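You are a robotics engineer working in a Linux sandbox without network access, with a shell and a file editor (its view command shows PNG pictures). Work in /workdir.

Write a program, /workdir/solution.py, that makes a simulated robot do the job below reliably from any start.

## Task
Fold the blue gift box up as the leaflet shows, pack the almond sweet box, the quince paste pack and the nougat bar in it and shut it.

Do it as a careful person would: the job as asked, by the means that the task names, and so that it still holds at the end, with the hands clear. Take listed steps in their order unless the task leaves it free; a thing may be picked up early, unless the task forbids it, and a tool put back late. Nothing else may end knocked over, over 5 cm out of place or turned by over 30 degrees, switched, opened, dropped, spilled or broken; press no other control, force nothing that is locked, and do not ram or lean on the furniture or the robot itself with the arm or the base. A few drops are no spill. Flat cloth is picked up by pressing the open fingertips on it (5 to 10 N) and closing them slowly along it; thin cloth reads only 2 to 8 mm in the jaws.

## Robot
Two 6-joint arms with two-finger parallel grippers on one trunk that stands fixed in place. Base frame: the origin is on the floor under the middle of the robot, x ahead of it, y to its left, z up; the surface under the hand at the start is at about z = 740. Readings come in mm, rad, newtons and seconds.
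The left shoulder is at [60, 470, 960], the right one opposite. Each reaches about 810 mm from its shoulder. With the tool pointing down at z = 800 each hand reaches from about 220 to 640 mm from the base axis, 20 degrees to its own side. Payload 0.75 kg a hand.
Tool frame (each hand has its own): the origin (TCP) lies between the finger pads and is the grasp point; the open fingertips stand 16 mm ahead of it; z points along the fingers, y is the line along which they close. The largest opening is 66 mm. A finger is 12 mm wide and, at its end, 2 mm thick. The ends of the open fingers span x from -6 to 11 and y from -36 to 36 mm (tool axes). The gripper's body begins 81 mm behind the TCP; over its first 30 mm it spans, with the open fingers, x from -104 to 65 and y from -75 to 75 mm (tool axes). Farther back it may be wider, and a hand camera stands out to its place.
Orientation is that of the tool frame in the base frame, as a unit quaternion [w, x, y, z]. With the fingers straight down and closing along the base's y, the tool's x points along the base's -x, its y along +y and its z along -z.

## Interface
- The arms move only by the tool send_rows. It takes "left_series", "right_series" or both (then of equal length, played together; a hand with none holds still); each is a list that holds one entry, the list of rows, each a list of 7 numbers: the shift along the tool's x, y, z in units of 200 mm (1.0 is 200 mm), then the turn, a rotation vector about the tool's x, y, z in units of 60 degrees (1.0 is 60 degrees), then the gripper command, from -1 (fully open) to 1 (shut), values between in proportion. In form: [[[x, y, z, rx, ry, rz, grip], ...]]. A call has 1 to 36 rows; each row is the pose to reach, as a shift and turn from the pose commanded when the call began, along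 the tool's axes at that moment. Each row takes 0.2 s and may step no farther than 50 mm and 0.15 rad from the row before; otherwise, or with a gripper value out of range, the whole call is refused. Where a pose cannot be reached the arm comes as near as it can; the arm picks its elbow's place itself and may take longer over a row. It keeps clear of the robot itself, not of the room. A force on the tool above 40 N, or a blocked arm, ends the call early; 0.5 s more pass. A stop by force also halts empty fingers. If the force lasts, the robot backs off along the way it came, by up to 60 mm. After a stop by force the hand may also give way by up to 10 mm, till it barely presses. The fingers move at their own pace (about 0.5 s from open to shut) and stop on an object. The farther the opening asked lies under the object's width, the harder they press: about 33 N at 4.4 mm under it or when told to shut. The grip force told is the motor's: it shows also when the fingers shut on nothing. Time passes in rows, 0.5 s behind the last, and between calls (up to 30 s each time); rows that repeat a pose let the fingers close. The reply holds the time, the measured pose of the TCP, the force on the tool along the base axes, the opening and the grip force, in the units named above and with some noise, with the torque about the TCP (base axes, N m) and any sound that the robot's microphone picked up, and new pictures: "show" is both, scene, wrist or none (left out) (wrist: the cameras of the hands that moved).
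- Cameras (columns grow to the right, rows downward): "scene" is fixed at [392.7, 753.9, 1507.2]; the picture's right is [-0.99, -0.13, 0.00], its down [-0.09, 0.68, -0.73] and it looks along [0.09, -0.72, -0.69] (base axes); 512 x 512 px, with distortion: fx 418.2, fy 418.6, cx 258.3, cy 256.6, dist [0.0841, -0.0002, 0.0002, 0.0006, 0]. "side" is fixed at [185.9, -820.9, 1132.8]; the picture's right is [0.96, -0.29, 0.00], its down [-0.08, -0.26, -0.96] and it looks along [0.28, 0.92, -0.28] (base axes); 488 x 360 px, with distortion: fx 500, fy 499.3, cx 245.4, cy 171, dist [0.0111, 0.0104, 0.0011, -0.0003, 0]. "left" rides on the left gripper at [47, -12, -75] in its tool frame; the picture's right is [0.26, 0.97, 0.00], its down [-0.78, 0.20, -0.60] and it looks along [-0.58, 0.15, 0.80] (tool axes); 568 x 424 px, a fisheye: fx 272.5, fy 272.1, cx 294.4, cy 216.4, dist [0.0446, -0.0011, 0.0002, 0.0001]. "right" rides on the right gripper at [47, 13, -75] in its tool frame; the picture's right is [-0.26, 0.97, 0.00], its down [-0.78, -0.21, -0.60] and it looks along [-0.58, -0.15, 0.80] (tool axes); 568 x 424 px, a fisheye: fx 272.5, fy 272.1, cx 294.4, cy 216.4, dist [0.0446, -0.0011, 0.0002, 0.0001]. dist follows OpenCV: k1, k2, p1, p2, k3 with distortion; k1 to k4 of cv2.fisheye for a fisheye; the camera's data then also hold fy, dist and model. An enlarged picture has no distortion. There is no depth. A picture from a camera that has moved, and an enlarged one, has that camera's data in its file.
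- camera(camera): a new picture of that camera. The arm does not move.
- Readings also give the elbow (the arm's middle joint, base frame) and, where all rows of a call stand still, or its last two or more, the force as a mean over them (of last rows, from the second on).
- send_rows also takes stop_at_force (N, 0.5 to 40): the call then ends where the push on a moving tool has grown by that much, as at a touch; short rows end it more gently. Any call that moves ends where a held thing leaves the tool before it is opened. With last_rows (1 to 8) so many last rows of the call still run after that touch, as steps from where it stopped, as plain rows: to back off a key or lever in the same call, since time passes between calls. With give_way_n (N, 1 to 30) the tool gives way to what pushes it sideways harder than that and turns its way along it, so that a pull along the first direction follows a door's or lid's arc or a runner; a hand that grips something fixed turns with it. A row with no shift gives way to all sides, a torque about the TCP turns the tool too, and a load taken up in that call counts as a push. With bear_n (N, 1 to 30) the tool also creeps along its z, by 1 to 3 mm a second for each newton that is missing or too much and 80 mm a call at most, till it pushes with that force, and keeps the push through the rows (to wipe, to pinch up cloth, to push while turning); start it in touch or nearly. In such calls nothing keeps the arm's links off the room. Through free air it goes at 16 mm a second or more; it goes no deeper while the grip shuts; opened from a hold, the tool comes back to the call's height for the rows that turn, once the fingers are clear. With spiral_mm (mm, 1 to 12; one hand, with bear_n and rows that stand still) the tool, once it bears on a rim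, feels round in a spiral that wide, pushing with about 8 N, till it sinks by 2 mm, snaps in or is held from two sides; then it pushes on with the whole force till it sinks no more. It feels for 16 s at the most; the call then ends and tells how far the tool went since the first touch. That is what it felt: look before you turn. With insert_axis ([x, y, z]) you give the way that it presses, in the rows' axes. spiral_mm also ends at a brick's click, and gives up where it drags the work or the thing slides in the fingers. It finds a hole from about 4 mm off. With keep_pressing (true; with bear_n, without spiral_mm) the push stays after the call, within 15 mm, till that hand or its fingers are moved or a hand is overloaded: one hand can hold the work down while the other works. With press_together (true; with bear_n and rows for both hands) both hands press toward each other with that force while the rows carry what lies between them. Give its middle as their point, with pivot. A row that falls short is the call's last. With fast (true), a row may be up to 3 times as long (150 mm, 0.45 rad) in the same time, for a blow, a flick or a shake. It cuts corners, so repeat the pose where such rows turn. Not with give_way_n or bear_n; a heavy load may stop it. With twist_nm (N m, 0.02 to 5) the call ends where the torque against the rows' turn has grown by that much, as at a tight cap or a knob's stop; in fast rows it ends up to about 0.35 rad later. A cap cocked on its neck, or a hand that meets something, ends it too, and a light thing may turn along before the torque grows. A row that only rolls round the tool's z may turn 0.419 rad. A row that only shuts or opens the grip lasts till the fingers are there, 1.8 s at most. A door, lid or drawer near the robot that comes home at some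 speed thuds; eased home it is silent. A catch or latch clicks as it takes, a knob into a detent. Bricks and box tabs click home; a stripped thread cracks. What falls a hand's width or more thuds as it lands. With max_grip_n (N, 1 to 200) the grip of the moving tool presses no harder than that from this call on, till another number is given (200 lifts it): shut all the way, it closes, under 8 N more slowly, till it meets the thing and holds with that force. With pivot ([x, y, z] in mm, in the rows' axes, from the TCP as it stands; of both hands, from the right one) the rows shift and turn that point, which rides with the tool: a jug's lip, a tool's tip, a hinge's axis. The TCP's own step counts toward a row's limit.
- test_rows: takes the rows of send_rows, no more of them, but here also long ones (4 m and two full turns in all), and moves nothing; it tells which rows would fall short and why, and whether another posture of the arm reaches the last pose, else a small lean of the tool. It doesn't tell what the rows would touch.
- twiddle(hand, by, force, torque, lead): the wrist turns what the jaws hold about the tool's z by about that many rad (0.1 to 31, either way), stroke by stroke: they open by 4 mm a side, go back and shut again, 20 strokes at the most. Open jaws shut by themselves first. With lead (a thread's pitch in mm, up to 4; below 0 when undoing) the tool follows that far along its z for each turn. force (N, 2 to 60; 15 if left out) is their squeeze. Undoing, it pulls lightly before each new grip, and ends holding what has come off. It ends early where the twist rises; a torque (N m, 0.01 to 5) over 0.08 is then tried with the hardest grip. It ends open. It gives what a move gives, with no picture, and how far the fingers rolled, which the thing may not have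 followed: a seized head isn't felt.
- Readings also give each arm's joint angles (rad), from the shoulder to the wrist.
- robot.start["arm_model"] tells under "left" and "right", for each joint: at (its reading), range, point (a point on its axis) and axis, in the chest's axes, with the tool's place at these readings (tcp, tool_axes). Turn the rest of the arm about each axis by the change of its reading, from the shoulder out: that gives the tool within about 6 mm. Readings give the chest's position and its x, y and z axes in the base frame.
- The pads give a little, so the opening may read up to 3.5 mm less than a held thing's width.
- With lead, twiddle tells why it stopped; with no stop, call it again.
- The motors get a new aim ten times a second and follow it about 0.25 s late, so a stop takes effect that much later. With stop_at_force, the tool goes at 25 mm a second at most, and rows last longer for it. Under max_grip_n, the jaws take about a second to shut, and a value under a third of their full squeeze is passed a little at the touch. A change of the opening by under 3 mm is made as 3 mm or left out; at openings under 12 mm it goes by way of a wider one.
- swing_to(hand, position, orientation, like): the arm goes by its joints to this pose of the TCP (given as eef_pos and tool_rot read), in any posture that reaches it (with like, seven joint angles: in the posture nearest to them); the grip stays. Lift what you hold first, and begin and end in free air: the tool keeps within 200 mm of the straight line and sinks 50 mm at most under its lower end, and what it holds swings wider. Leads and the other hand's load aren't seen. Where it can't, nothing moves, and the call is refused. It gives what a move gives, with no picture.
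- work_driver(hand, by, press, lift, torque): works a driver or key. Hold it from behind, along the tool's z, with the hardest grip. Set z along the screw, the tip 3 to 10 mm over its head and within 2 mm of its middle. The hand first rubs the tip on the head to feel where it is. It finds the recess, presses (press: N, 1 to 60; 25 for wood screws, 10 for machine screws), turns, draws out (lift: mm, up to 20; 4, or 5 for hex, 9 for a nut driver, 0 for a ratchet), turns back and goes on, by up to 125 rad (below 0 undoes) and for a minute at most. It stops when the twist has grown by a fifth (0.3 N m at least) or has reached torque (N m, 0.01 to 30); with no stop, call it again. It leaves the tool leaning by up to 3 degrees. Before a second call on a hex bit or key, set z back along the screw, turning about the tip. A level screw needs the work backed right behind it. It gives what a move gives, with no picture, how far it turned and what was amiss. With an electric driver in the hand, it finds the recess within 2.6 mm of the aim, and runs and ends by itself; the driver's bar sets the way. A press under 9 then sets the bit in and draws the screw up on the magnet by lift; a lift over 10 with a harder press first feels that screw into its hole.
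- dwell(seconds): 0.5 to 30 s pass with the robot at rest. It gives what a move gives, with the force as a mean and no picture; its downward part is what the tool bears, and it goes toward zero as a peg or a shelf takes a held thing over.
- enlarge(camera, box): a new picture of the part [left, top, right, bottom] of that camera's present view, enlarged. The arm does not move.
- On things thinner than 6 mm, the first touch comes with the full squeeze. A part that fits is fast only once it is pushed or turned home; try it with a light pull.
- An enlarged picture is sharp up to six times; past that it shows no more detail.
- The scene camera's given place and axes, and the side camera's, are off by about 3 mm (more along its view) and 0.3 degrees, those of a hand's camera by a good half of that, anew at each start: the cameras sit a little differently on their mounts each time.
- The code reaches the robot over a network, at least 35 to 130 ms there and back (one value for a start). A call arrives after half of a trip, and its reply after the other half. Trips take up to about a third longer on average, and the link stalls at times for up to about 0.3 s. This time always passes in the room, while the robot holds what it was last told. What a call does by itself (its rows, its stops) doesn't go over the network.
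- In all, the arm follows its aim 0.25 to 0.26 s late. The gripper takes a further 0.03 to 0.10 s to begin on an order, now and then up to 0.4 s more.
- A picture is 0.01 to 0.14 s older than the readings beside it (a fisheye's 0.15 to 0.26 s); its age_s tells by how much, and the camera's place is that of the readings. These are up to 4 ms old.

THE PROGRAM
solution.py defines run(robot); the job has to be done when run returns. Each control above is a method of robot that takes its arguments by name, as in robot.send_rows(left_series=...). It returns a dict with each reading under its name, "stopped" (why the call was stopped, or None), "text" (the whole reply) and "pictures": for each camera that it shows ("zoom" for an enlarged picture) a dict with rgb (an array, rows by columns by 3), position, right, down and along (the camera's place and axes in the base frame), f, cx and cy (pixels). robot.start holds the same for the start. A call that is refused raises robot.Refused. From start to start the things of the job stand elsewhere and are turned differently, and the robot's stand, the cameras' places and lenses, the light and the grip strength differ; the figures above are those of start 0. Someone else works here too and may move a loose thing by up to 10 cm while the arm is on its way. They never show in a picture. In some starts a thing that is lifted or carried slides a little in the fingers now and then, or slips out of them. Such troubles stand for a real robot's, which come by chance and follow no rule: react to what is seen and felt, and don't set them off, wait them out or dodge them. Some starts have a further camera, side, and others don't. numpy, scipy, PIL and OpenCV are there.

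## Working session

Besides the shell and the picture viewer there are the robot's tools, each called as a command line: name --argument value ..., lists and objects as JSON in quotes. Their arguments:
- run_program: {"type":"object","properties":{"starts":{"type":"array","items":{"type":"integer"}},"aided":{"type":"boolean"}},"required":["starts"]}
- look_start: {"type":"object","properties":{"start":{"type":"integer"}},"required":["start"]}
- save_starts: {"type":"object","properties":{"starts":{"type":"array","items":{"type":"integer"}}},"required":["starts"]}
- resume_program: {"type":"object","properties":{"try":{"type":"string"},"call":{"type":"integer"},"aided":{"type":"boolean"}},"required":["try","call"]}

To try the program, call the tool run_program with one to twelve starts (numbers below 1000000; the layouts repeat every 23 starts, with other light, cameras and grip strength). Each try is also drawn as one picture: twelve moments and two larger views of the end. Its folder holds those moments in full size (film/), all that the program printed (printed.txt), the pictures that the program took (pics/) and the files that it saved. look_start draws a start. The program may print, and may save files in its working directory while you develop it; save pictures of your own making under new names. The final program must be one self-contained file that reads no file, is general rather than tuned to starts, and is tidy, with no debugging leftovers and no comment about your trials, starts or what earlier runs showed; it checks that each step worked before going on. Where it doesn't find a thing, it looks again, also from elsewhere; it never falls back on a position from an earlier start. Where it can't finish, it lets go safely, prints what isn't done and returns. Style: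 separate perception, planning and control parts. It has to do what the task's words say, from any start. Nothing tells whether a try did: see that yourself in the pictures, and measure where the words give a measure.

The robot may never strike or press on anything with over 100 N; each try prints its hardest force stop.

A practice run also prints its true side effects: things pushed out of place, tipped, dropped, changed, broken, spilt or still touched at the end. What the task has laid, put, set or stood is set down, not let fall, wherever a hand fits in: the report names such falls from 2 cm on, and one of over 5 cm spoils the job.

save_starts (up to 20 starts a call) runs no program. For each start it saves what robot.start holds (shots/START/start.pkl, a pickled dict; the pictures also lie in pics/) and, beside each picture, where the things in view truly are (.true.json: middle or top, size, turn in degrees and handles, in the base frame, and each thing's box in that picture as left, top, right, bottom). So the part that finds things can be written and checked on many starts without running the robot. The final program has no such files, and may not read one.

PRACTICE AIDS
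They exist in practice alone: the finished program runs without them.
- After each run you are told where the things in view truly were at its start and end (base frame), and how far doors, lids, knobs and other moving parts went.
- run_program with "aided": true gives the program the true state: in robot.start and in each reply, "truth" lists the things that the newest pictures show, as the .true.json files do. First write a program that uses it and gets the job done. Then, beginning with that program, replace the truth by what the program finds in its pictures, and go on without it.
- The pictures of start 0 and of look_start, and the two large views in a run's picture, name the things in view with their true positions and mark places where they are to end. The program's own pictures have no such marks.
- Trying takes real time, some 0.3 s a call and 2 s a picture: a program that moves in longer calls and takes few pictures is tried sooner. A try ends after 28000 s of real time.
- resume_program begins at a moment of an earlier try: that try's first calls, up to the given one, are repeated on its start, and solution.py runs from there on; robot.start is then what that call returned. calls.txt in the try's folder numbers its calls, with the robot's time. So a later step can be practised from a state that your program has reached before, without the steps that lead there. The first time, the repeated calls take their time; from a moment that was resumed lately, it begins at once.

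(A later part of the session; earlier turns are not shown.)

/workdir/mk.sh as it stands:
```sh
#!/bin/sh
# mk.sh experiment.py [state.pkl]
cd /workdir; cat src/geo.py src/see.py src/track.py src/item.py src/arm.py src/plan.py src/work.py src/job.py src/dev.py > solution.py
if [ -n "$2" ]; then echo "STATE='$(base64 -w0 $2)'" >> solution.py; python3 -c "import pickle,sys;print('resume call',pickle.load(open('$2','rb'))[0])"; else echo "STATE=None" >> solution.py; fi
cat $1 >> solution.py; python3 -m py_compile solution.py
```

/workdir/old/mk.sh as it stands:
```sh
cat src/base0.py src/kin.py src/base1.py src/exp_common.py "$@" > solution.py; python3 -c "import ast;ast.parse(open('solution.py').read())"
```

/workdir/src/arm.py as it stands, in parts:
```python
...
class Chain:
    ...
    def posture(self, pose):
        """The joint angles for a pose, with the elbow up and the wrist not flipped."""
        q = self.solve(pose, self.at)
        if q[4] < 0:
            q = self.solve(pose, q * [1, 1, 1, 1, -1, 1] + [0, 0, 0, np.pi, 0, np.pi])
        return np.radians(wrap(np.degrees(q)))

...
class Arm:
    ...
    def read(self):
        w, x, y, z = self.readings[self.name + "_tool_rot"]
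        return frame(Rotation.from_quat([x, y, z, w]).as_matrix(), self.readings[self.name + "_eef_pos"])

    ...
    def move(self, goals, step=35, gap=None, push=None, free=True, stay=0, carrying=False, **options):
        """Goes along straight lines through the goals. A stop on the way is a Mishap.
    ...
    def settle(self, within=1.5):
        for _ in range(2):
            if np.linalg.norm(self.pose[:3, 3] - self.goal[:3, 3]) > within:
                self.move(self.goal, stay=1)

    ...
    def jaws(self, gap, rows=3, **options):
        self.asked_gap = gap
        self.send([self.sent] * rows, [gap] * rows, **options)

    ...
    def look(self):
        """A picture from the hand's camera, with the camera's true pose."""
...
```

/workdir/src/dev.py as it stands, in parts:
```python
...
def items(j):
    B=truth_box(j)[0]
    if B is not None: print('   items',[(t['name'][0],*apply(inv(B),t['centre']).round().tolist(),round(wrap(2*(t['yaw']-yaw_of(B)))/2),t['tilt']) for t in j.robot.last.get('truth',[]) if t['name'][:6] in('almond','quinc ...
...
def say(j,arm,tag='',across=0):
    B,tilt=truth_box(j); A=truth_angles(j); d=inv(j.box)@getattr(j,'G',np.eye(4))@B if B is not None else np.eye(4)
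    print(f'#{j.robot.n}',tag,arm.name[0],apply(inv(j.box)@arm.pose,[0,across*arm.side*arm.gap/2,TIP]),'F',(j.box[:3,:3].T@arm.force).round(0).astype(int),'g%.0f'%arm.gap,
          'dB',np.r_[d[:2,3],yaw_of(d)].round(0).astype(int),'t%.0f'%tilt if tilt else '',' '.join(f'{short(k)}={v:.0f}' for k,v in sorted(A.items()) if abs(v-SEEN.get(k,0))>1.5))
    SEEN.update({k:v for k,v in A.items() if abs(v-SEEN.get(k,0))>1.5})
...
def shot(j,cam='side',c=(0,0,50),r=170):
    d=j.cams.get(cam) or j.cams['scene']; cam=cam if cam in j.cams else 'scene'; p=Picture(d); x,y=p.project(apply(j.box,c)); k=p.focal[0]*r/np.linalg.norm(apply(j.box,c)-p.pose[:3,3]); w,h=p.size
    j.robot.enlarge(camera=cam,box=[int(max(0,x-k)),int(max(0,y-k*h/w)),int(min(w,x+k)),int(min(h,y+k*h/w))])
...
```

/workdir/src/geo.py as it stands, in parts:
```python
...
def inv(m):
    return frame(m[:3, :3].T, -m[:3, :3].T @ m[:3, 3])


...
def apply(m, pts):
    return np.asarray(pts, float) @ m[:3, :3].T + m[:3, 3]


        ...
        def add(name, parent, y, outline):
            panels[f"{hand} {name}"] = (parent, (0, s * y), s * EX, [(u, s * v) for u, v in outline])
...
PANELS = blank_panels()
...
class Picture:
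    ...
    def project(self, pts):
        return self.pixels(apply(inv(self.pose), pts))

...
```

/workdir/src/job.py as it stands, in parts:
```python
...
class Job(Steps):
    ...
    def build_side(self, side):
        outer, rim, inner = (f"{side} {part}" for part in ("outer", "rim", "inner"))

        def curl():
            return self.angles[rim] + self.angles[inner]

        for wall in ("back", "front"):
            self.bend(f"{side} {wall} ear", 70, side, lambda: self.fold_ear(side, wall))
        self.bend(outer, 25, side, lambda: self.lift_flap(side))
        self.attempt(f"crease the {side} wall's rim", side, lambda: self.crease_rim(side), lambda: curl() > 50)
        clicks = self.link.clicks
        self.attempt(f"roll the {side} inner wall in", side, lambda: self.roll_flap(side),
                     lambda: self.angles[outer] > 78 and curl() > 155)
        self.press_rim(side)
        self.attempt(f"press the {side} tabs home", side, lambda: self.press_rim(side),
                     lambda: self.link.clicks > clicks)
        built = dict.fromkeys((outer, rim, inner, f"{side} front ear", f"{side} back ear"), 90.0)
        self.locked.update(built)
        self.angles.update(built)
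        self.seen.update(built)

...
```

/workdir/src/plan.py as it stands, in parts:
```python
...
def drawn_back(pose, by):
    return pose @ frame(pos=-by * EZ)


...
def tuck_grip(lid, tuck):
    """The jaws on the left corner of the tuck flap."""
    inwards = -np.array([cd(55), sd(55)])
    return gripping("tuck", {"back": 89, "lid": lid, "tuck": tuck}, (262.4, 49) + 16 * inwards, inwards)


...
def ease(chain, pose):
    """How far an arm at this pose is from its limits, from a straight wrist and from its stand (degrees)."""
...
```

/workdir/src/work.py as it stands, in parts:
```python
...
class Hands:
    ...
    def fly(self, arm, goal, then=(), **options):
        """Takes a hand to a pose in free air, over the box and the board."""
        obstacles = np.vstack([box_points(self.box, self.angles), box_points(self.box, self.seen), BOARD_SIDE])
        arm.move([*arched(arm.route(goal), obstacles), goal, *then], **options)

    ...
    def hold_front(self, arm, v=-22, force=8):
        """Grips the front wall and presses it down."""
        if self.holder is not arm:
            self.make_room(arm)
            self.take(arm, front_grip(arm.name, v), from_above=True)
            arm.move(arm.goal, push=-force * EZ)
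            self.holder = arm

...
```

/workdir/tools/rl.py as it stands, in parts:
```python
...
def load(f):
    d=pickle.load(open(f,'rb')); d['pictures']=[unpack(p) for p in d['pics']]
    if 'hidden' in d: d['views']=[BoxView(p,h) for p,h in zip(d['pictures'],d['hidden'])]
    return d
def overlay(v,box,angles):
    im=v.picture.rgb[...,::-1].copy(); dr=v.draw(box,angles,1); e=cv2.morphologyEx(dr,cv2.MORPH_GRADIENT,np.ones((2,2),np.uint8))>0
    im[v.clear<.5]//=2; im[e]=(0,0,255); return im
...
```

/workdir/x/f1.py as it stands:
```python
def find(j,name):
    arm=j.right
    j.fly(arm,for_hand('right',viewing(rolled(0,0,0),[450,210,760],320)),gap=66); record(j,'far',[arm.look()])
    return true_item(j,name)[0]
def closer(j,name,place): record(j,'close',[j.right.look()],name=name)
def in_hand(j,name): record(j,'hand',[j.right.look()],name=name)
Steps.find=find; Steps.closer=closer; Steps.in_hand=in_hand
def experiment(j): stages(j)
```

```bash
cd /workdir && ls runs/062_start2/state_* | tail -4 && sh mk.sh x/f1.py runs/062_start2/state_0340.pkl && cat src/see.py && sed -n 1,200p src/geo.py
```

```text
runs/062_start2/state_0354.pkl
runs/062_start2/state_0366.pkl
runs/062_start2/state_0378.pkl
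runs/062_start2/state_0390.pkl
resume call 340


# ---------------------------------------------------------------- perception: the flat blank
def blueness(rgb):
    return rgb[..., 2].astype(np.float32) - rgb[..., 0]


def finger_corners(gap, side):
    """Corners of one finger in the tool frame."""
    return np.array([(sx * x + (2.6 if z > 0 else 0), side * (gap / 2 + y), z) for sx in (1, -1)
                     for x, thick, z in ((6, 2, 16), (23, 24, -35), (27, 25, -48), (27, 25, -72))
                     for y in (0, thick)], float)


def fill_hull(mask, picture, corners, value=1):
    """Paints the outline of a convex body."""
    steps = np.linspace(0, 1, 6)[:, None, None, None]
    pts = (corners[:, None] * steps + corners[None] * (1 - steps)).reshape(-1, 3)
    px = np.clip(picture.project(pts), -2000, 2000)
    cv2.fillConvexPoly(mask, cv2.convexHull(px.round().astype(np.int32)), value)


def finger_mask(picture):
    """1 where the camera's own fingers may be."""
    mask = np.zeros(picture.rgb.shape[:2], np.uint8)
    for side in (1, -1):
        fill_hull(mask, picture, apply(picture.tool, finger_corners(picture.gap, side)))
    return cv2.dilate(mask, np.ones((21, 21), np.uint8)).astype(np.float32)


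def draw_blank(pose, scale, size):
    """The blank from above, in a square picture that has x along its columns."""
    image = np.zeros((size, size), np.uint8)
    for _, _, _, outline in PANELS.values():
        pts = (outline @ pose[:2, :2].T + pose[:2, 3]) / scale + size // 2
        cv2.fillPoly(image, [(16 * pts).round().astype(np.int32)], 1, shift=4)
    return image


def edge_points(outline, step):
    """Points along a polygon, with its outward normals there."""
    after = np.roll(outline, -1, axis=0)
    sign = np.sign(np.sum(outline[:, 0] * after[:, 1] - outline[:, 1] * after[:, 0]))
    for a, b in zip(outline, after):
        length = np.linalg.norm(b - a)
        n = max(1, int(length / step))
        for s in (np.arange(n) + 0.5) / n if length > 5 else ():
            yield a + s * (b - a), sign * np.array([b[1] - a[1], a[0] - b[0]]) / length


def blank_edges():
    """Points on the cut edges of the flat blank's upper face, and the normals there."""
    image = draw_blank(np.eye(4), 0.5, 1200)
    points, normals = [], []
    for _, _, _, outline in PANELS.values():
        for p, n in edge_points(outline, 4):
            x, y = (2 * (p + np.outer((1, 2, 3.5), n)) + 600).round().astype(int).T
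            on_tab = abs(p[1]) > 219 and 16 < abs(p[0]) < 43
            if not on_tab and not image[y, x].any():
                points.append([*p, CARD])
                normals.append([*n, 0])
    for su in (1, -1):
        for sv in (1, -1):
            for u in np.linspace(20, 39.4, 6):
                points += [[su * u, sv * 79.7, CARD], [su * u, sv * 84.3, CARD]]
                normals += [[0, sv, 0], [0, -sv, 0]]
    return np.array(points), np.array(normals, float)


BLANK_POINTS, BLANK_NORMALS = blank_edges()


def spot_blank(picture):
    """Roughly where the flat blank lies, and how much of it shows there (0 to 1)."""
    scale, half, corner = 5.0, 62, np.array([-150.0, -550.0])
    x, y = np.meshgrid(corner[0] + scale * np.arange(230), corner[1] + scale * np.arange(290))
    px = picture.project(np.stack([x, y, np.full_like(x, TABLE_Z)], -1))
    seen = picture.holds(px) & (picture.sample(finger_mask(picture), px) < 0.5)
    blue = picture.sample(blueness(picture.rgb), px)
    evidence = (np.clip((blue - 10) / 25, -1, 1) * seen).astype(np.float32)
    best = (-1, None)
    for yaw in range(-180, 180, 3):
        shape = draw_blank(on_table(0, 0, yaw), scale, 2 * half + 1)
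        template = 2.0 * shape - cv2.dilate(shape, np.ones((9, 9), np.uint8))
        _, score, _, at = cv2.minMaxLoc(cv2.matchTemplate(evidence, template.astype(np.float32), cv2.TM_CCORR))
        if score / np.abs(template).sum() > best[0]:
            best = (score / np.abs(template).sum(), on_table(*(corner + scale * (np.array(at) + half)), yaw))
    return best[1], best[0]


def twist(x):
    """A small motion: three shifts (mm) and three turns (hundredths of a radian)."""
    return frame(rot_of(x[3:] / 100), x[:3])


def blue_borders(picture, blue, hidden, px, normals, reach):
    """How far along each normal the nearest end of blue lies, and whether there is one."""
    t = np.arange(-reach - 3, reach + 3.01, 0.5)
    lines = px[:, None] + t[:, None] * normals[:, None]
    value = np.clip(picture.sample(blue, lines), 0, None)
    hid = picture.sample(hidden, lines) > 0.01
    over = value[:, 6:] - value[:, :-6] / 2
    ends = (value[:, :-12] > 25) & (over[:, :-6] >= 0) & (over[:, 1:-5] < 0) & ~hid[:, 12:] & ~hid[:, :-12]
    i, k = np.arange(len(px)), np.argmin(np.where(ends, np.abs(t[6:-6]), np.inf), axis=1)
    part = over[i, k] / np.maximum(over[i, k] - over[i, k + 1], 1e-6)
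    return t[6:-6][k] + 0.5 * np.clip(part, 0, 1), ends[i, k] & picture.holds(px, 6)


def fit_blank(picture, guess):
    """The blank's pose as the camera sees it, that pose's weight, and the share of edges that fit."""
    blue, hidden, seen = blueness(picture.rgb), finger_mask(picture), inv(picture.pose) @ guess
    for reach in (30, 24, 18, 12, 8, 5, 3, 3, 2):
        px = picture.pixels(apply(seen, BLANK_POINTS))
        along = picture.pixels(apply(seen, BLANK_POINTS + 0.5 * np.cross(EZ, BLANK_NORMALS))) - px
        normals = along[:, ::-1] * [-1, 1] / np.linalg.norm(along, axis=1)[:, None]
        away, found = blue_borders(picture, blue, hidden, px, normals, reach)
        if found.sum() < 40:
            return seen, np.zeros((6, 6)), 0.0
        points, target, n = BLANK_POINTS[found], (px + away[:, None] * normals)[found], normals[found]

        def misfit(x):
            return ((picture.pixels(apply(twist(x) @ seen, points)) - target) * n).sum(1)

        for _ in range(4):
            r = misfit(np.zeros(6))
            jac = np.stack([(misfit(0.01 * e) - r) / 0.01 for e in np.eye(6)], 1)
            w = (1 + (r / max(0.5, reach / 4)) ** 2) ** -2
            weight = jac.T @ (jac * w[:, None])
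            seen = twist(-np.linalg.solve(weight + 0.05 * reach * np.eye(6), jac.T @ (w * r))) @ seen
    showing = picture.holds(px, 6) & (picture.sample(hidden, px[None])[0] < 0.01)
    return seen, weight, (np.abs(r) < 1).sum() / max(showing.sum(), 120)


def finger_tips(hand):
    """The corners of the open fingers that stand out in that hand's picture (tool frame)."""
    return np.array([[8.1, 33 * SIDE[hand], 15.3], [8.9, -33 * SIDE[hand], 13.7]])


def find_tips(pictures):
    """The pixels of finger_tips in pictures taken by one open hand."""
    image = np.median([p.rgb.max(-1) for p in pictures], axis=0).astype(np.uint8)
    first, r, out = pictures[0], 24, []
    for tip in finger_tips(first.hand):
        x, y = first.project(apply(first.tool, tip)).round().astype(int)
        patch = cv2.resize(image[y - r:y + r + 1, x - r:x + r + 1], None, fx=4, fy=4, interpolation=cv2.INTER_CUBIC)
        dark = cv2.threshold(patch, 0, 1, cv2.THRESH_BINARY_INV + cv2.THRESH_OTSU)[1]
        _, labels, stats, _ = cv2.connectedComponentsWithStats(
            cv2.morphologyEx(dark, cv2.MORPH_OPEN, np.ones((5, 5), np.uint8)))
        rows, cols = np.nonzero(labels == 1 + np.argmax(stats[1:, 4]))
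        ahead = -0.6 * np.sign(tip[1]) * cols - rows
        end = ahead > ahead.max() - 3
        out.append(np.array([cols[end].mean(), rows[end].mean()]) / 4 - 0.375 + [x - r, y - r])
    return np.array(out)


def calibrate(arms, views):
    """Fits the arms' joint offsets and camera mounts to views (picture, the blank as seen, weight).

    Returns the blank's place, and how far each view disagrees with it.
    """
    spread = np.r_[np.radians([1, 0.5, 0.5, 2.5, 2.5, 3]), 1.2, 1.2, 1.2, 0.3, 0.3, 0.3]
    roots = [np.linalg.cholesky(np.linalg.inv(4 * np.linalg.inv(weight) + 0.02 * np.eye(6))).T for _, _, weight in views]
    taken = {hand: [picture for picture, _, _ in views if picture.hand == hand] for hand in HANDS}
    tips = {hand: find_tips(pictures) for hand, pictures in taken.items()}

    def own(x):
        return dict(zip(HANDS, x[:24].reshape(2, 12) * spread))

    def errors(x):
        for (picture, seen, _), root in zip(views, roots):
            p = own(x)[picture.hand]
            camera = arms[picture.hand].camera_pose(picture.q, picture.given, p[:6], twist(p[6:]))
            e = inv(camera) @ on_table(*x[24:]) @ inv(seen)
            yield root @ np.r_[e[:3, 3], 100 * vec_of(e[:3, :3])]

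    def misfit(x):
        out = [x[:24], *errors(x)]
        for hand, p in own(x).items():
            px = taken[hand][0].pixels(apply(inv(arms[hand].camera @ twist(p[6:])), finger_tips(hand)))
            out.append((px - tips[hand]).ravel() / 0.6)
        return np.concatenate(out)

    first = views[0][0].pose @ views[0][1]
    x = np.r_[np.zeros(24), first[:2, 3], yaw_of(first)]
    for loss in ("linear", "cauchy"):
        x = least_squares(misfit, x, loss=loss, f_scale=3.0, max_nfev=30).x
    for hand, p in own(x).items():
        arms[hand].recalibrate(p[:6], twist(p[6:]))
    return on_table(*x[24:]), [np.linalg.norm(e) for e in errors(x)]
import re
from collections import namedtuple

import cv2
import numpy as np
from scipy.optimize import least_squares
from scipy.spatial.transform import Rotation

# ---------------------------------------------------------------- geometry
TABLE_Z = 740.0
HANDS = ("left", "right")
SIDE = {"left": 1, "right": -1}
EX, EY, EZ = np.eye(3)


def sd(a):
    return np.sin(np.radians(a))


def cd(a):
    return np.cos(np.radians(a))


def unit(v):
    v = np.asarray(v, float)
    return v / np.linalg.norm(v)


def frame(rot=None, pos=None):
    m = np.eye(4)
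    if rot is not None:
        m[:3, :3] = rot
    if pos is not None:
        m[:3, 3] = pos
    return m


def inv(m):
    return frame(m[:3, :3].T, -m[:3, :3].T @ m[:3, 3])


def rot_of(vec):
    return cv2.Rodrigues(np.array(vec, float))[0]


def vec_of(rot):
    return Rotation.from_matrix(rot).as_rotvec()


def turn(axis, degrees, point=(0, 0, 0)):
    """The turn about the line along axis through point."""
    r, p = rot_of(np.radians(degrees) * unit(axis)), np.asarray(point, float)
    return frame(r, p - r @ p)


def apply(m, pts):
    return np.asarray(pts, float) @ m[:3, :3].T + m[:3, 3]


def aim(z, y):
    """Tool axes with the fingers along z, closing as nearly along y as they can."""
    z, y = unit(z), np.asarray(y, float)
    y = unit(y - z * (y @ z))
    return np.column_stack([np.cross(y, z), y, z])


def blend(a, b, s):
    step = rot_of(s * vec_of(a[:3, :3].T @ b[:3, :3]))
    return frame(a[:3, :3] @ step, (1 - s) * a[:3, 3] + s * b[:3, 3])


def on_table(x, y, yaw):
    return frame(rot_of(np.radians(yaw) * EZ), (x, y, TABLE_Z))


def yaw_of(m):
    return np.degrees(np.arctan2(m[1, 0], m[0, 0]))


def levelled(m):
    return on_table(*m[:2, 3], yaw_of(m))


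def wrap(a):
    return (a + 180) % 360 - 180


def cuboid(low, high):
    return np.array(np.meshgrid(*zip(low, high)), float).reshape(3, -1).T


def apart(a, b):
    """How far two places on the table differ, in mm; a turn counts at 150 mm from the middle."""
    return np.hypot(np.linalg.norm((a - b)[:2, 3]), 150 * np.radians(wrap(yaw_of(a) - yaw_of(b))))


# ---------------------------------------------------------------- the box
# Box frame: origin on the table under the middle of the floor panel, x towards
# the lid, y to the left. Outlines are those of the flat blank; each starts and
# ends on the panel's crease.
CARD = 3.0


def blank_panels():
    """name -> (parent, point on the crease, its direction, outline)."""
    def both(half):
        return half + [(x, -y) for x, y in half[::-1]]

    def corner(cx, cy, r, start, stop, n):
        return [(cx + r * cd(a), cy + r * sd(a)) for a in np.linspace(start, stop, n)]

    ear = [(60, 85), (60, 134), (63.6, 138), (101.3, 138), (115.5, 113.3), (117, 85)]
    wing = [(123, 77.5), (125, 87), (130, 97), (138, 106), (150, 118), (168.7, 131.3),
            (203.7, 131.3), (222.7, 77.5)]
    panels = {
        "floor": (None, (0, 0), EX, both([(-56.5, 88), (56.5, 88)])),
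        "front": ("floor", (-56.5, 0), EY, both([(-56.5, 85.5), (-119.3, 85.5)]
                                                + corner(-119.3, 0, 10, 90, 18, 3))),
        "back": ("floor", (56.5, 0), -EY, both([(56.5, 85.5), (120, 85.5)])),
        "lid": ("back", (120, 0), -EY, both([(120, 77.5), (230, 77.5)])),
        "tuck": ("lid", (230, 0), -EY, both([(230, 73)] + corner(262.4, 49, 24, 90, 0, 5))),
    }
    for hand, s in SIDE.items():
        def add(name, parent, y, outline):
            panels[f"{hand} {name}"] = (parent, (0, s * y), s * EX, [(u, s * v) for u, v in outline])
        add("front ear", "front", 85, [(-u, v) for u, v in ear])
        add("back ear", "back", 85, ear)
        add("outer", "floor", 88, [(-57.7, 88), (-57.7, 151.5), (57.7, 151.5), (57.7, 88)])
        add("rim", f"{hand} outer", 151.5, [(-53.6, 151.5), (-53.6, 158), (53.6, 158), (53.6, 151.5)])
        add("inner", f"{hand} rim", 158, [(-53.6, 158), (-50.7, 220), (50.7, 220), (53.6, 158)])
        add("wing", "lid", 77.5, wing)
    return {name: (parent, np.array([*point, CARD / 2]), axis, np.array(outline, float))
            for name, (parent, point, axis, outline) in panels.items()}


PANELS = blank_panels()


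def fold(angles):
    """name -> the motion that takes that panel from the flat blank to its folded place."""
    out = {}
    for name, (parent, point, axis, _) in PANELS.items():
        a = angles.get(name, 0.0)
        out[name] = np.eye(4) if parent is None else out[parent] @ turn(axis, a, point) if a else out[parent]
    return out


# ---------------------------------------------------------------- cameras
class Picture:
    """A picture with its lens and the camera's given place."""

    def __init__(self, data):
        self.rgb = np.asarray(data["rgb"])
        self.focal = np.array([data["f"], data.get("fy", data["f"])])
        self.centre = np.array([data["cx"], data["cy"]])
        self.dist = data.get("dist")
        self.fisheye = data.get("model") == "fisheye"
        u, _, v = np.linalg.svd(np.column_stack([data["right"], data["down"], data["along"]]))
        self.pose = frame(u @ v, data["position"])
        self.size = np.array(self.rgb.shape[1::-1])

    def pixels(self, pts):
        """Pixels of points given in the camera's own frame."""
        x, y, z = np.moveaxis(pts, -1, 0)
        k = self.dist
        if self.fisheye:
            r = np.hypot(x, y)
            t = np.arctan2(r, z)
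            s = t * (1 + t ** 2 * (k[0] + t ** 2 * (k[1] + t ** 2 * (k[2] + t ** 2 * k[3])))) / np.maximum(r, 1e-9)
            u, v = x * s, y * s
        else:
            z = np.maximum(z, 1e-3)
            u, v = np.clip(x / z, -3, 3), np.clip(y / z, -3, 3)
            if k is not None:
                r2 = u * u + v * v
                g = 1 + r2 * (k[0] + r2 * (k[1] + r2 * k[4]))
                u, v = (u * g + 2 * k[2] * u * v + k[3] * (r2 + 2 * u * u),
                        v * g + k[2] * (r2 + 2 * v * v) + 2 * k[3] * u * v)
        return np.stack([u, v], -1) * self.focal + self.centre

    def project(self, pts):
        return self.pixels(apply(inv(self.pose), pts))

    def holds(self, px, margin=3):
        ok = ((px > margin) & (px < self.size - 1 - margin)).all(-1)
        if self.fisheye:
            ok &= np.linalg.norm(px - self.centre, axis=-1) < 1.1 * self.focal[0] - margin
        return ok

    def sample(self, image, px):
        px = px.astype(np.float32)
        return cv2.remap(image, px[..., 0], px[..., 1], cv2.INTER_LINEAR, borderMode=cv2.BORDER_REPLICATE)
```

resume_program --try "062_start2" --call 340 --aided true

```text
start 2: the program ran to its end; ended at 1653 s after 415 calls; force stops 0; side effects: sweet box front is still touched; picture: runs/067_start2/film.png
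truly, at the start (base frame, mm): blue gift box middle [387.0, 148.0, 741.0], turned -126.0 degrees; almond sweet box middle [348.0, -175.0, 761.0], turned 18.0 degrees; blue gift box inside top [390.0, 146.0, 743.0], turned -126.0 degrees; quince paste pack middle [371.0, -259.0, 761.0], turned 9.0 degrees; nougat bar middle [392.0, -336.0, 762.0], turned 19.0 degrees; sweets board middle [370.0, -254.0, 746.0], turned 15.0 degrees; blue gift box right lid wing middle [471.0, -35.0, 741.0], turned to 0.0 degrees (shut 90.0, open 0.0); blue gift box right back ear middle [393.0, 8.0, 741.0], turned to 0.0 degrees (shut 90.0, open 0.0); blue gift box right front ear middle [252.0, 109.0, 741.0], turned to -0.0 degrees (shut 90.0, open 0.0); blue gift box right inner wall middle [277.0, -6.0, 741.0], turned to 0.0 degrees (shut 90.0, open 0.0); blue gift box right outer wall middle [317.0, 50.0, 741.0], turned to -0.0 degrees (shut 90.0, open 0.0); blue gift box right wall top middle [297.0, 22.0, 741.0], turned to 0.0 degrees (shut 90.0, open 0.0); blue gift box front wall middle [315.0, 199.0, 741.0], turned to 0.0 degrees (shut 90.0, open 0.0); blue gift box back wall middle [458.0, 97.0, 741.0], turned to -0.0 degrees (shut 90.0, open 0.0); blue gift box lid middle [529.0, 47.0, 741.0], turned to -0.0 degrees (shut 90.0, open 0.0); blue gift box tuck flap middle [596.0, -1.0, 741.0], turned to -0.0 degrees (shut 90.0, open 0.0)
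truly, at the end (base frame, mm): blue gift box middle [338.0, 111.0, 741.0], turned -101.0 degrees; almond sweet box middle [337.0, 66.0, 752.0], turned 170.0 degrees; blue gift box inside top [342.0, 110.0, 743.0], turned -101.0 degrees; quince paste pack middle [350.0, 155.0, 752.0], turned 170.0 degrees; nougat bar middle [345.0, 112.0, 753.0], turned 169.0 degrees; blue gift box front wall middle [283.0, 122.0, 773.0], turned to 90.4 degrees (shut 90.0, open 0.0); blue gift box left front ear middle [324.0, 201.0, 771.0], turned to 89.5 degrees (shut 90.0, open 0.0); blue gift box left inner wall middle [354.0, 191.0, 773.0], turned to 86.7 degrees (shut 90.0, open 0.0); blue gift box left wall top middle [355.0, 195.0, 804.0], turned to 92.6 degrees (shut 90.0, open 0.0); blue gift box left outer wall middle [355.0, 198.0, 773.0], turned to 89.6 degrees (shut 90.0, open 0.0); blue gift box right inner wall middle [323.0, 31.0, 774.0], turned to 89.4 degrees (shut 90.0, open 0.0); blue gift box right wall top middle [322.0, 27.0, 805.0], turned to 89.9 degrees (shut 90.0, open 0.0); blue gift box left back ear middle [385.0, 189.0, 771.0], turned to 89.5 degrees (shut 90.0, open 0.0); blue gift box back wall middle [394.0, 100.0, 773.0], turned to 90.5 degrees (shut 90.0, open 0.0); blue gift box right outer wall middle [322.0, 24.0, 773.0], turned to 89.6 degrees (shut 90.0, open 0.0); blue gift box right back ear middle [353.0, 22.0, 771.0], turned to 89.5 degrees (shut 90.0, open 0.0)
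truly, parts that move: blue gift box right lid wing turns from 90 (shut) to 0 (open) degrees: 0 at the start, 0 to 162.9 on the way, 96.7 at the end; blue gift box right back ear turns from 90 (shut) to 0 (open) degrees: 0 at the start, 0 to 89.8 on the way, 89.5 at the end; blue gift box right front ear turns from 90 (shut) to 0 (open) degrees: -0 at the start, -0 to 89.8 on the way, 89.5 at the end; blue gift box right inner wall turns from 90 (shut) to 0 (open) degrees: 0 at the start, 0 to 112.2 on the way, 89.4 at the end; blue gift box right outer wall turns from 90 (shut) to 0 (open) degrees: -0 at the start, -0 to 90.2 on the way, 89.6 at the end; blue gift box right wall top turns from 90 (shut) to 0 (open) degrees: 0 at the start, 0 to 94.5 on the way, 89.9 at the end; blue gift box front wall turns from 90 (shut) to 0 (open) degrees: 0 at the start, 0 to 90.7 on the way, 90.4 at the end; blue gift box back wall turns from 90 (shut) to 0 (open) degrees: -0 at the start, -0 to 90.8 on the way, 90.5 at the end
   pinch 8.6
   ! 346 heard: click, click
   down [ -5.1 -84.6   5.2] [ 2.1 -4.2 10.2]
#353 370,221,157 0.98  e(-3 -1 -0) back=88 front=88 RI=99(-5)
== 3 t=770
#378 405,136,-13 0.95  e(2 0 1) LFE=-35(+8) lid=-31(-8) RI=87 RO=90 RR=92
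#401 409,128,-14 0.96  e(2 -0 0) LBE=80
#417 409,128,-14 0.96  e(2 -0 1) LFE=89
#429 408,129,-14 0.97  e(2 0 0) LO=41
#442 412,129,-12 0.95  e(5 1 2) LBE=85 LI=28 LO=51
#464 398,137,-13 0.95  e(3 1 1) LR=52
   pinch 11.6
   ! 478 heard: click, click
   down [ 7.1 85.8  6.8] [-3.7  0.4 21.7]
#485 402,136,-12 0.97  e(6 0 1) LI=98 LO=90 LR=82
== 4 t=1100
#513 345,114,50 0.97  e(7 0 0) LBE=90 LI=86 LR=93
#531 342,116,50 0.97  e(7 0 -0) 
#562 342,117,50 0.96  e(7 1 -0)  SYNC
#592 341,116,50 0.96  e(6 0 -0) 
#623 344,119,50 0.95  e(7 0 -0)  SYNC
== 5 t=1348
#642 344,106,-10 0.91  e(9 0 1) tuck=10(-7) SYNC
#676 345,105,-10 0.91  e(10 -1 1) RW=97 tuck=10(-18) SYNC
#701 344,107,-9 0.93  e(7 -1 2) back=91(+7) SYNC
Trying to fold the panel 'tuck': the jaws have not shut on the card
#715 346,107,-9 0.93  e(9 -1 2) back=91(+10) SYNC
Trying to fold the panel 'tuck': the jaws have not shut on the card
#729 348,107,-10 0.93  e(11 -0 1) back=90(+11) SYNC
Trying to fold the panel 'tuck': the jaws have not shut on the card
#742 346,108,-10 0.93  e(9 -1 2) back=90(+9) SYNC
Trying to fold the panel 'tuck': the jaws have not shut on the card
#755 346,108,-9 0.93  e(10 0 2) back=90(+11) SYNC
TROUBLE could not fold the panel 'tuck'
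```

View /workdir/runs/067_start2/film.png

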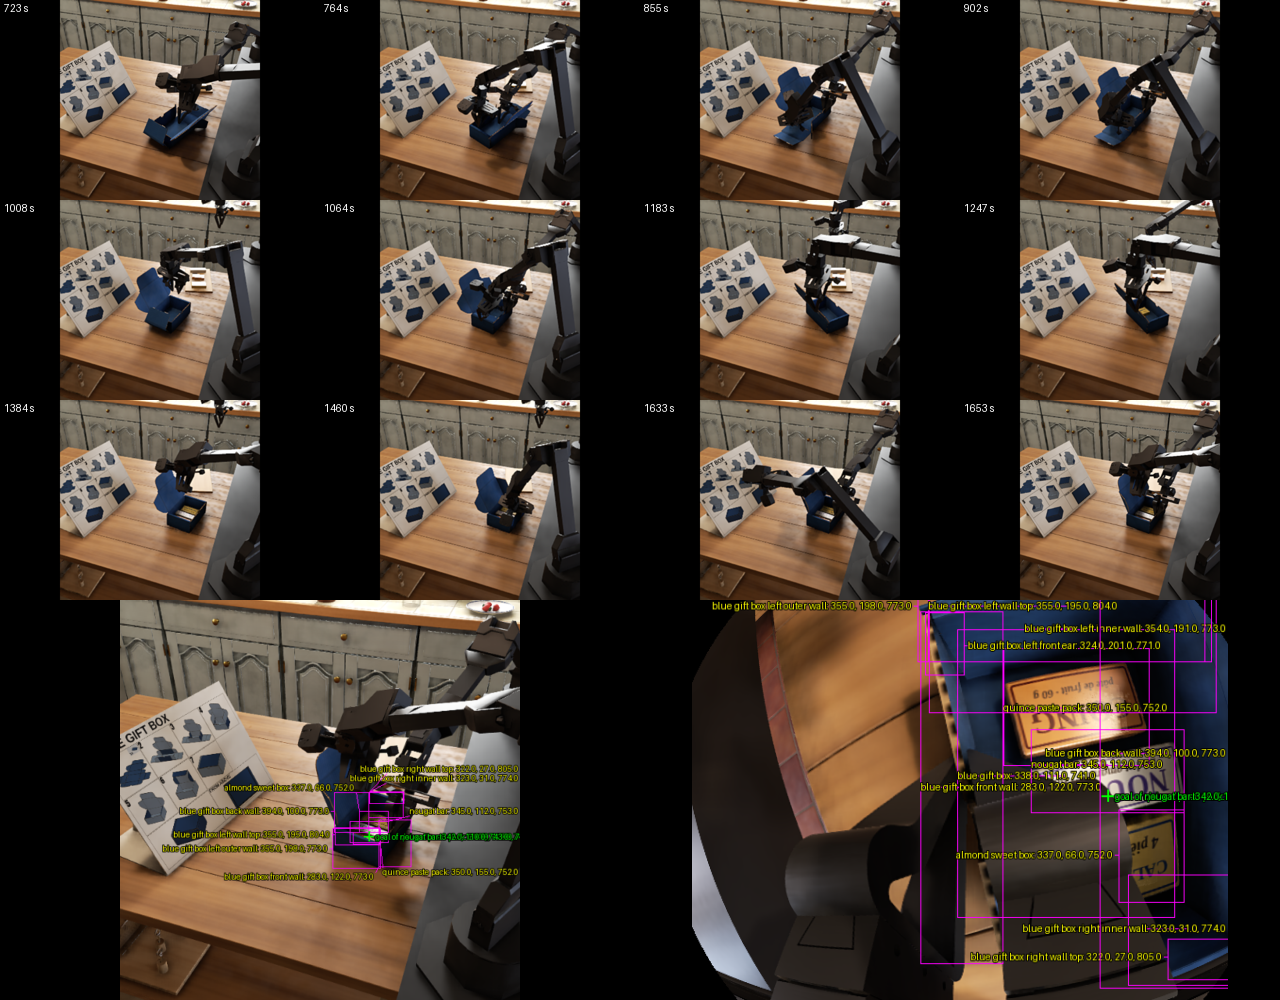

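```bash
cd /workdir && cat tools/rl.py && head -5 runs/062_start2/printed.txt && ls runs/067_start2/
```

```text
"""replay of recorded looks"""
import sys,glob,time
exec(open('/workdir/tools/lib.py').read())
def unpack(d):
    p=Picture.__new__(Picture); p.__dict__.update(d); p.rgb=cv2.imdecode(np.frombuffer(d['rgb'],np.uint8),1); return p
def load(f):
    d=pickle.load(open(f,'rb')); d['pictures']=[unpack(p) for p in d['pics']]
    if 'hidden' in d: d['views']=[BoxView(p,h) for p,h in zip(d['pictures'],d['hidden'])]
    return d
def overlay(v,box,angles):
    im=v.picture.rgb[...,::-1].copy(); dr=v.draw(box,angles,1); e=cv2.morphologyEx(dr,cv2.MORPH_GRADIENT,np.ones((2,2),np.uint8))>0
    im[v.clear<.5]//=2; im[e]=(0,0,255); return im
def errs(d,out):
    b,a,s=out; e=inv(d['box'])@b; A={k:v for k,v in d['true'].items() if k in PANELS}
    return 'e(%.0f %.0f %.0f) %.3f '%(*e[:2,3],yaw_of(e),s)+' '.join(f'{short(k)}{a[k]-v:+.0f}' for k,v in A.items() if abs(a[k]-v)>5 and not k.endswith('rim'))
if __name__=='__main__':
    d=load(sys.argv[1]); A={**d['args'][1],**{k:v for k,v in d['true'].items() if k in PANELS}}
    print('args',np.r_[d['args'][0][:2,3],yaw_of(d['args'][0])],{short(k):round(v) for k,v in d['args'][1].items() if abs(v)>1},d['args'][3]); print('true',np.r_[d['box'][:2,3],yaw_of(d['box'])],{short(k):round(v) for k,v in d['true'].items() if abs(v)>1})
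    t=time.time(); d['out']=track_box(d['views'],*d['args']); print(time.time()-t)
    print(errs(d,d['out']),'dis',disagreement(d['views'],*d['out'][:2]),'true',disagreement(d['views'],d['box'],A))
    r=refine_box(d['views'],d['box'],A,d['args'][2]); print('from truth',errs(d,(*r,0)),disagreement(d['views'],*r))
    cv2.imwrite('/workdir/view/m.png',np.vstack([np.hstack([overlay(v,*s) for v in d['views'][:2]]) for s in(d['out'][:2],r)]))
views 14 [3.  1.7 2.  1.7 2.5 1.7 1.6 1.5 0.9 1.3 1.6 1.1 1.3 1.3] [385.9 146. ] -35.9
#51 386,147,-36 0.98 G [-1.4 -1.4 -0.4] e(0 0 0) 
== 0 t=98
#68 360,262,-4 0.99  e(-0 -0 0) 
#85 348,266,-1 0.99  e(-0 0 0) 
calls.txt
close_0539.pkl
close_0570.pkl
close_0600.pkl
far_0535.pkl
far_0566.pkl
far_0596.pkl
film
film.png
glance_0364.pkl
glance_0382.pkl
glance_0450.pkl
glance_0468.pkl
glance_0498.pkl
glance_0517.pkl
glance_0627.pkl
glance_0645.pkl
glance_0680.pkl
hand_0550.pkl
hand_0579.pkl
hand_0610.pkl
look_0353.pkl
look_0378.pkl
look_0401.pkl
look_0417.pkl
look_0429.pkl
look_0442.pkl
look_0464.pkl
look_0485.pkl
look_0513.pkl
look_0531.pkl
look_0562.pkl
look_0592.pkl
look_0623.pkl
look_0642.pkl
look_0676.pkl
look_0701.pkl
look_0715.pkl
look_0729.pkl
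look_0742.pkl
look_0755.pkl
pics
printed.txt
solution.py
state_0353.pkl
state_0378.pkl
state_0401.pkl
state_0417.pkl
state_0429.pkl
state_0442.pkl
state_0464.pkl
state_0485.pkl
state_0513.pkl
state_0531.pkl
state_0562.pkl
state_0592.pkl
state_0623.pkl
state_0642.pkl
state_0676.pkl
state_0701.pkl
state_0715.pkl
state_0729.pkl
state_0742.pkl
state_0755.pkl
```

```bash
cd /workdir && cat tools/lib.py | head -20; python3 tools/rl.py runs/067_start2/look_0642.pkl
```

```text
"""exec the parts into one namespace + clearance model (dev only)"""
import os,pickle
for _f in ('geo','see','track','item','arm','plan'):
    if os.path.exists(f'/workdir/src/{_f}.py'): exec(compile(open(f'/workdir/src/{_f}.py').read(),_f,'exec'))
np.set_printoptions(precision=1,suppress=True,linewidth=200)
ST=pickle.load(open('/workdir/shots/0/start.pkl','rb'))
CH={h:Chain(ST['arm_model'][h],np.array([0,0,960.])) for h in HANDS}
def _box(x,y,z,d=6):
    g=[np.linspace(a,b,max(2,int((b-a)/d)+1)) for a,b in(x,y,z)]; P=np.stack(np.meshgrid(*g),-1).reshape(-1,3)
    return P[((P==P.min(0))|(P==P.max(0))).any(1)]
def _finger():
    P=[]
    for z in np.arange(16,-73,-3.):
        w=np.interp(z,[-72,-48,16],[27,27,6]); t=np.interp(z,[-72,-35,16],[25,24,1.8])
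        c=np.interp(z,[-48,16],[0,2.6])
        for x in np.linspace(-w,w,max(3,int(w/2))): P+=[(x+c,0,z),(x+c,t,z)]
        for y in np.linspace(0,t,max(2,int(t/4))): P+=[(w+c,y,z),(c-w,y,z)]
    return np.array(P)
_F=_finger(); _a=np.linspace(0,6.28,20)
_W=np.array([(36*np.cos(a),36*np.sin(a),z) for a in _a for z in np.arange(-96,-240,-10)])
args [333.7 105.2 -11.9] {'front': 90, 'back': 89, 'lid': -30, 'tuck': 10, 'LFE': 90, 'LBE': 90, 'LO': 90, 'LR': 93, 'LI': 86, 'RFE': 90, 'RBE': 90, 'RO': 90, 'RR': 90, 'RI': 90} {}
true [335.4 106.9 -11.3] {'tuck': 10, 'lid': -30, 'RR': 90, 'LR': 93, 'RI': 89, 'RO': 90, 'front': 90, 'RBE': 90, 'back': 89, 'LFE': 90, 'LI': 86, 'LO': 90, 'LBE': 90}
3.332916736602783
e(9 0 1) 0.912 tuck-7 front+6 back+5 dis 7114.798 true 7357.7
from truth e(10 -0 1) 0.000 lid-5 front-7 back+6 6677.331
```

View /workdir/view/m.png

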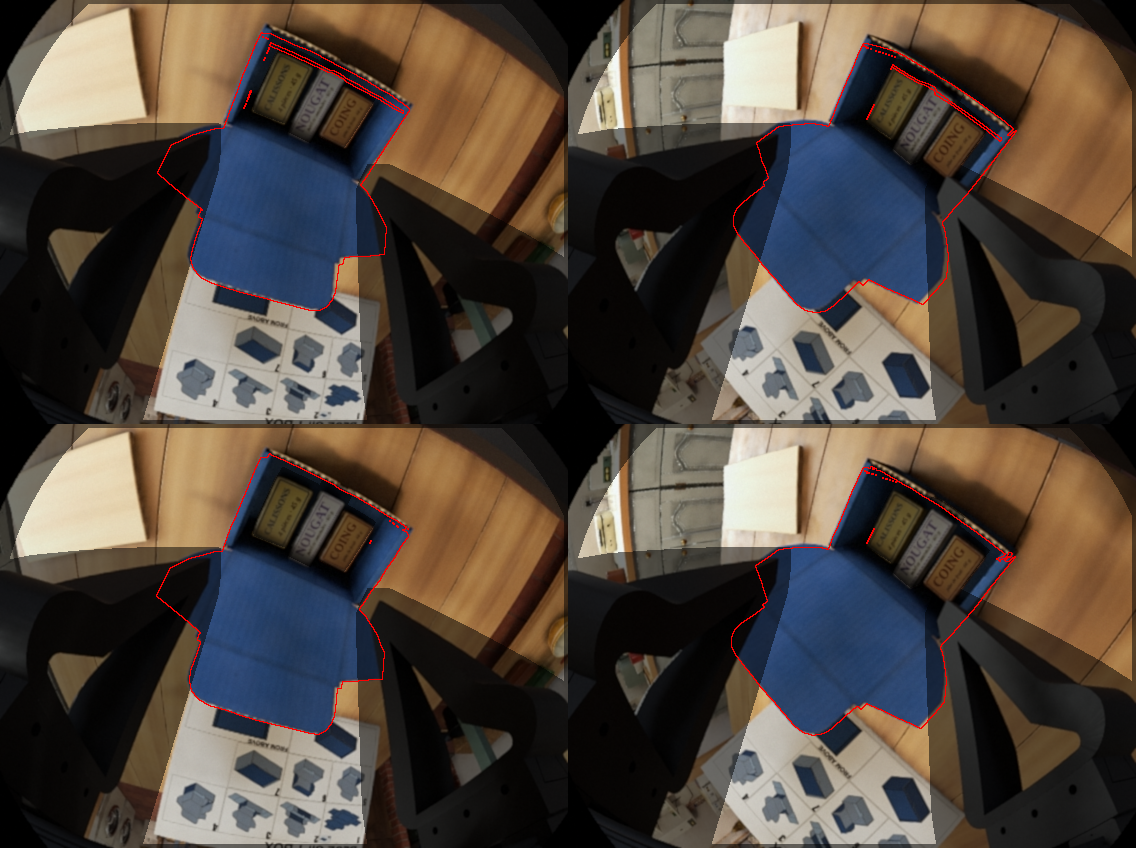

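```bash
cd /workdir && cat > /tmp/a.py <<'E'
import sys
sys.argv=['x']
__name__='m'
exec(open('/workdir/tools/rl.py').read())
rows=[]
for f in ('0513','0642'):
    d=load(f'runs/067_start2/look_{f}.pkl'); A={**d['args'][1],**{k:v for k,v in d['true'].items() if k in PANELS}}
    r=[]
    for v in d['views'][:2]:
        px=v.picture.project(apply(d['box'],[0,0,40])).astype(int); x,y=max(0,px[0]-120),max(0,px[1]-100)
        im=overlay(v,d['box'],A); im=np.where((im==(0,0,255)).all(-1)[...,None],im,(255*(v.picture.rgb[...,::-1]/255)**.5).astype(np.uint8))
        b=cv2.cvtColor((v.blue*255).astype(np.uint8),cv2.COLOR_GRAY2BGR)
        r+=[im[y:y+200,x:x+240],b[y:y+200,x:x+240]]
    rows.append(np.hstack(r))
cv2.imwrite('view/m.png',cv2.resize(np.vstack(rows),None,fx=1.6,fy=1.6,interpolation=cv2.INTER_CUBIC))
E
python3 /tmp/a.py
```

```text
(no output)
```

View /workdir/view/m.png

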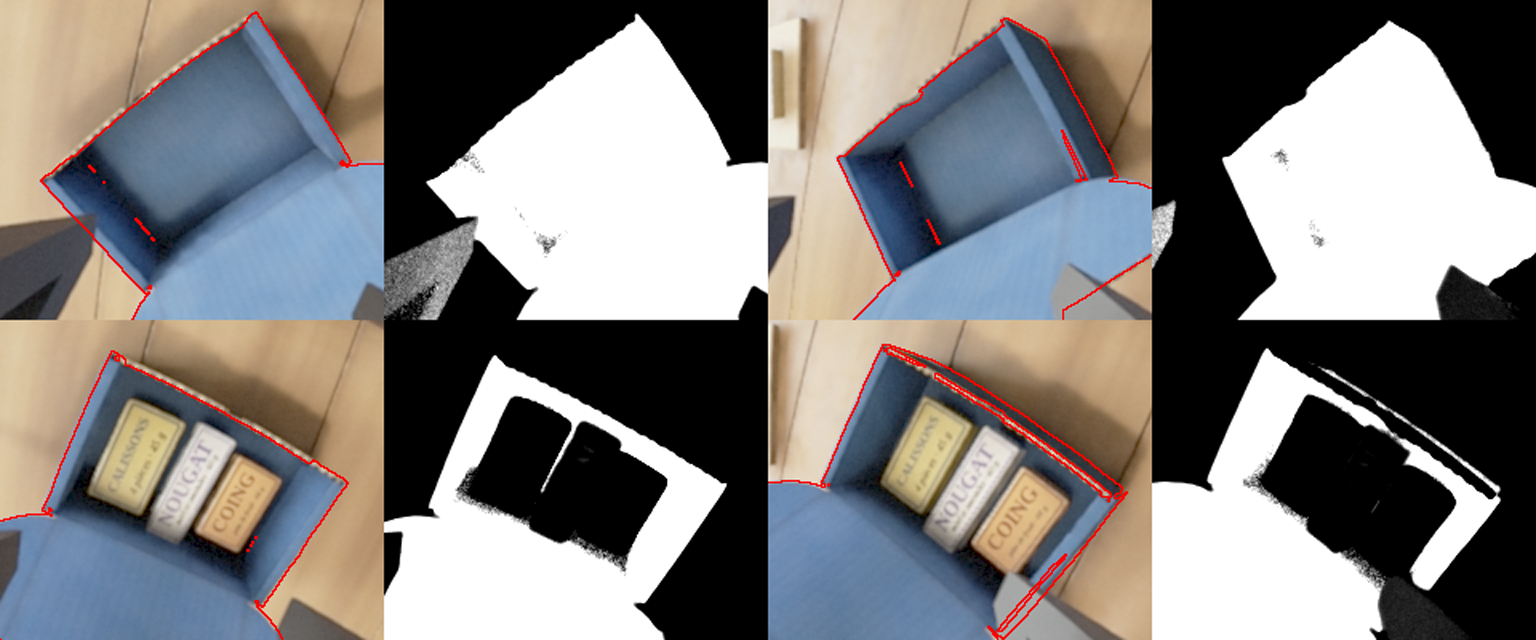

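```bash
cd /workdir && python3 - <<'E'
s=open('src/job.py').read()
s=s.replace('''built = dict.fromkeys((outer, rim, inner, f"{side} front ear", f"{side} back ear"), 90.0)''','''built = dict.fromkeys((outer, rim, inner, f"{side} front ear", f"{side} back ear", "front", "back"), 90.0)''')
open('src/job.py','w').write(s)
E
sed -n 700,716p runs/067_start2/calls.txt | cut -c1-200; head -3 runs/067_start2/calls.txt | cut -c1-200; ls runs/067_start2/pics | tail -20; cat x/g2.py
```

```text
700 1533.2 s dwell
701 1533.3 s camera
702 1543.8 s send_rows
703 1544.8 s send_rows
704 1545.8 s send_rows
705 1546.8 s send_rows
706 1548.6 s send_rows
707 1550.4 s send_rows
708 1551.6 s send_rows
709 1553.2 s send_rows
710 1559.1 s send_rows
711 1560.2 s dwell
712 1560.4 s camera
713 1563.2 s send_rows
714 1564.3 s dwell
715 1564.4 s camera
716 1573.5 s send_rows
1 2.4 s send_rows
2 4.6 s send_rows
3 5.7 s dwell
762_left.json
762_left.png
765_left.json
765_left.png
777_left.json
777_left.png
780_left.json
780_left.png
791_left.json
791_left.png
794_left.json
794_left.png
804_left.json
804_left.png
807_left.json
807_left.png
818_left.json
818_left.png
821_left.json
821_left.png
def experiment(j):
    trace('fold_ear')
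    _m=Arm.move
    def m(self,*a,**k):
        try: return _m(self,*a,**k)
        finally: say(j,j.left); print('      R',j.right.force)
    Arm.move=m
    try: j.fold_ear('right','front')
    except Mishap as e: shot(j,'scene'); shot(j,'side')
```

```bash
cd /workdir && cat > x/g3.py <<'E'
def experiment(j):
    for k in('front','back'): j.locked.add(k); j.angles[k]=j.seen[k]=90
    j.look()
    arm=j.left; now=(j.angles['lid'],j.angles['tuck']); print(now,j.holder and j.holder.name,j.angles['left wing'])
    pose=j.box@tuck_grip(*now); print('ease',ease(arm.chain,pose),ease(arm.chain,drawn_back(pose,45)),np.degrees(arm.chain.posture(pose)))
    j.hold_front(j.right)
    j.fly(arm,drawn_back(pose,45),gap=66); say(j,arm,'before'); arm.look(); shot(j,'scene',(90,0,180),150)
    arm.move(pose); arm.settle(); say(j,arm,'at'); print(inv(pose)@arm.pose); arm.look(); shot(j,'scene',(90,0,180),150); shot(j,'side',(90,0,180),150)
    arm.jaws(0,rows=4); say(j,arm,'shut'); arm.look(); shot(j,'scene',(90,0,180),150)
E
sh mk.sh x/g3.py runs/067_start2/state_0701.pkl
```

```text
resume call 701
```

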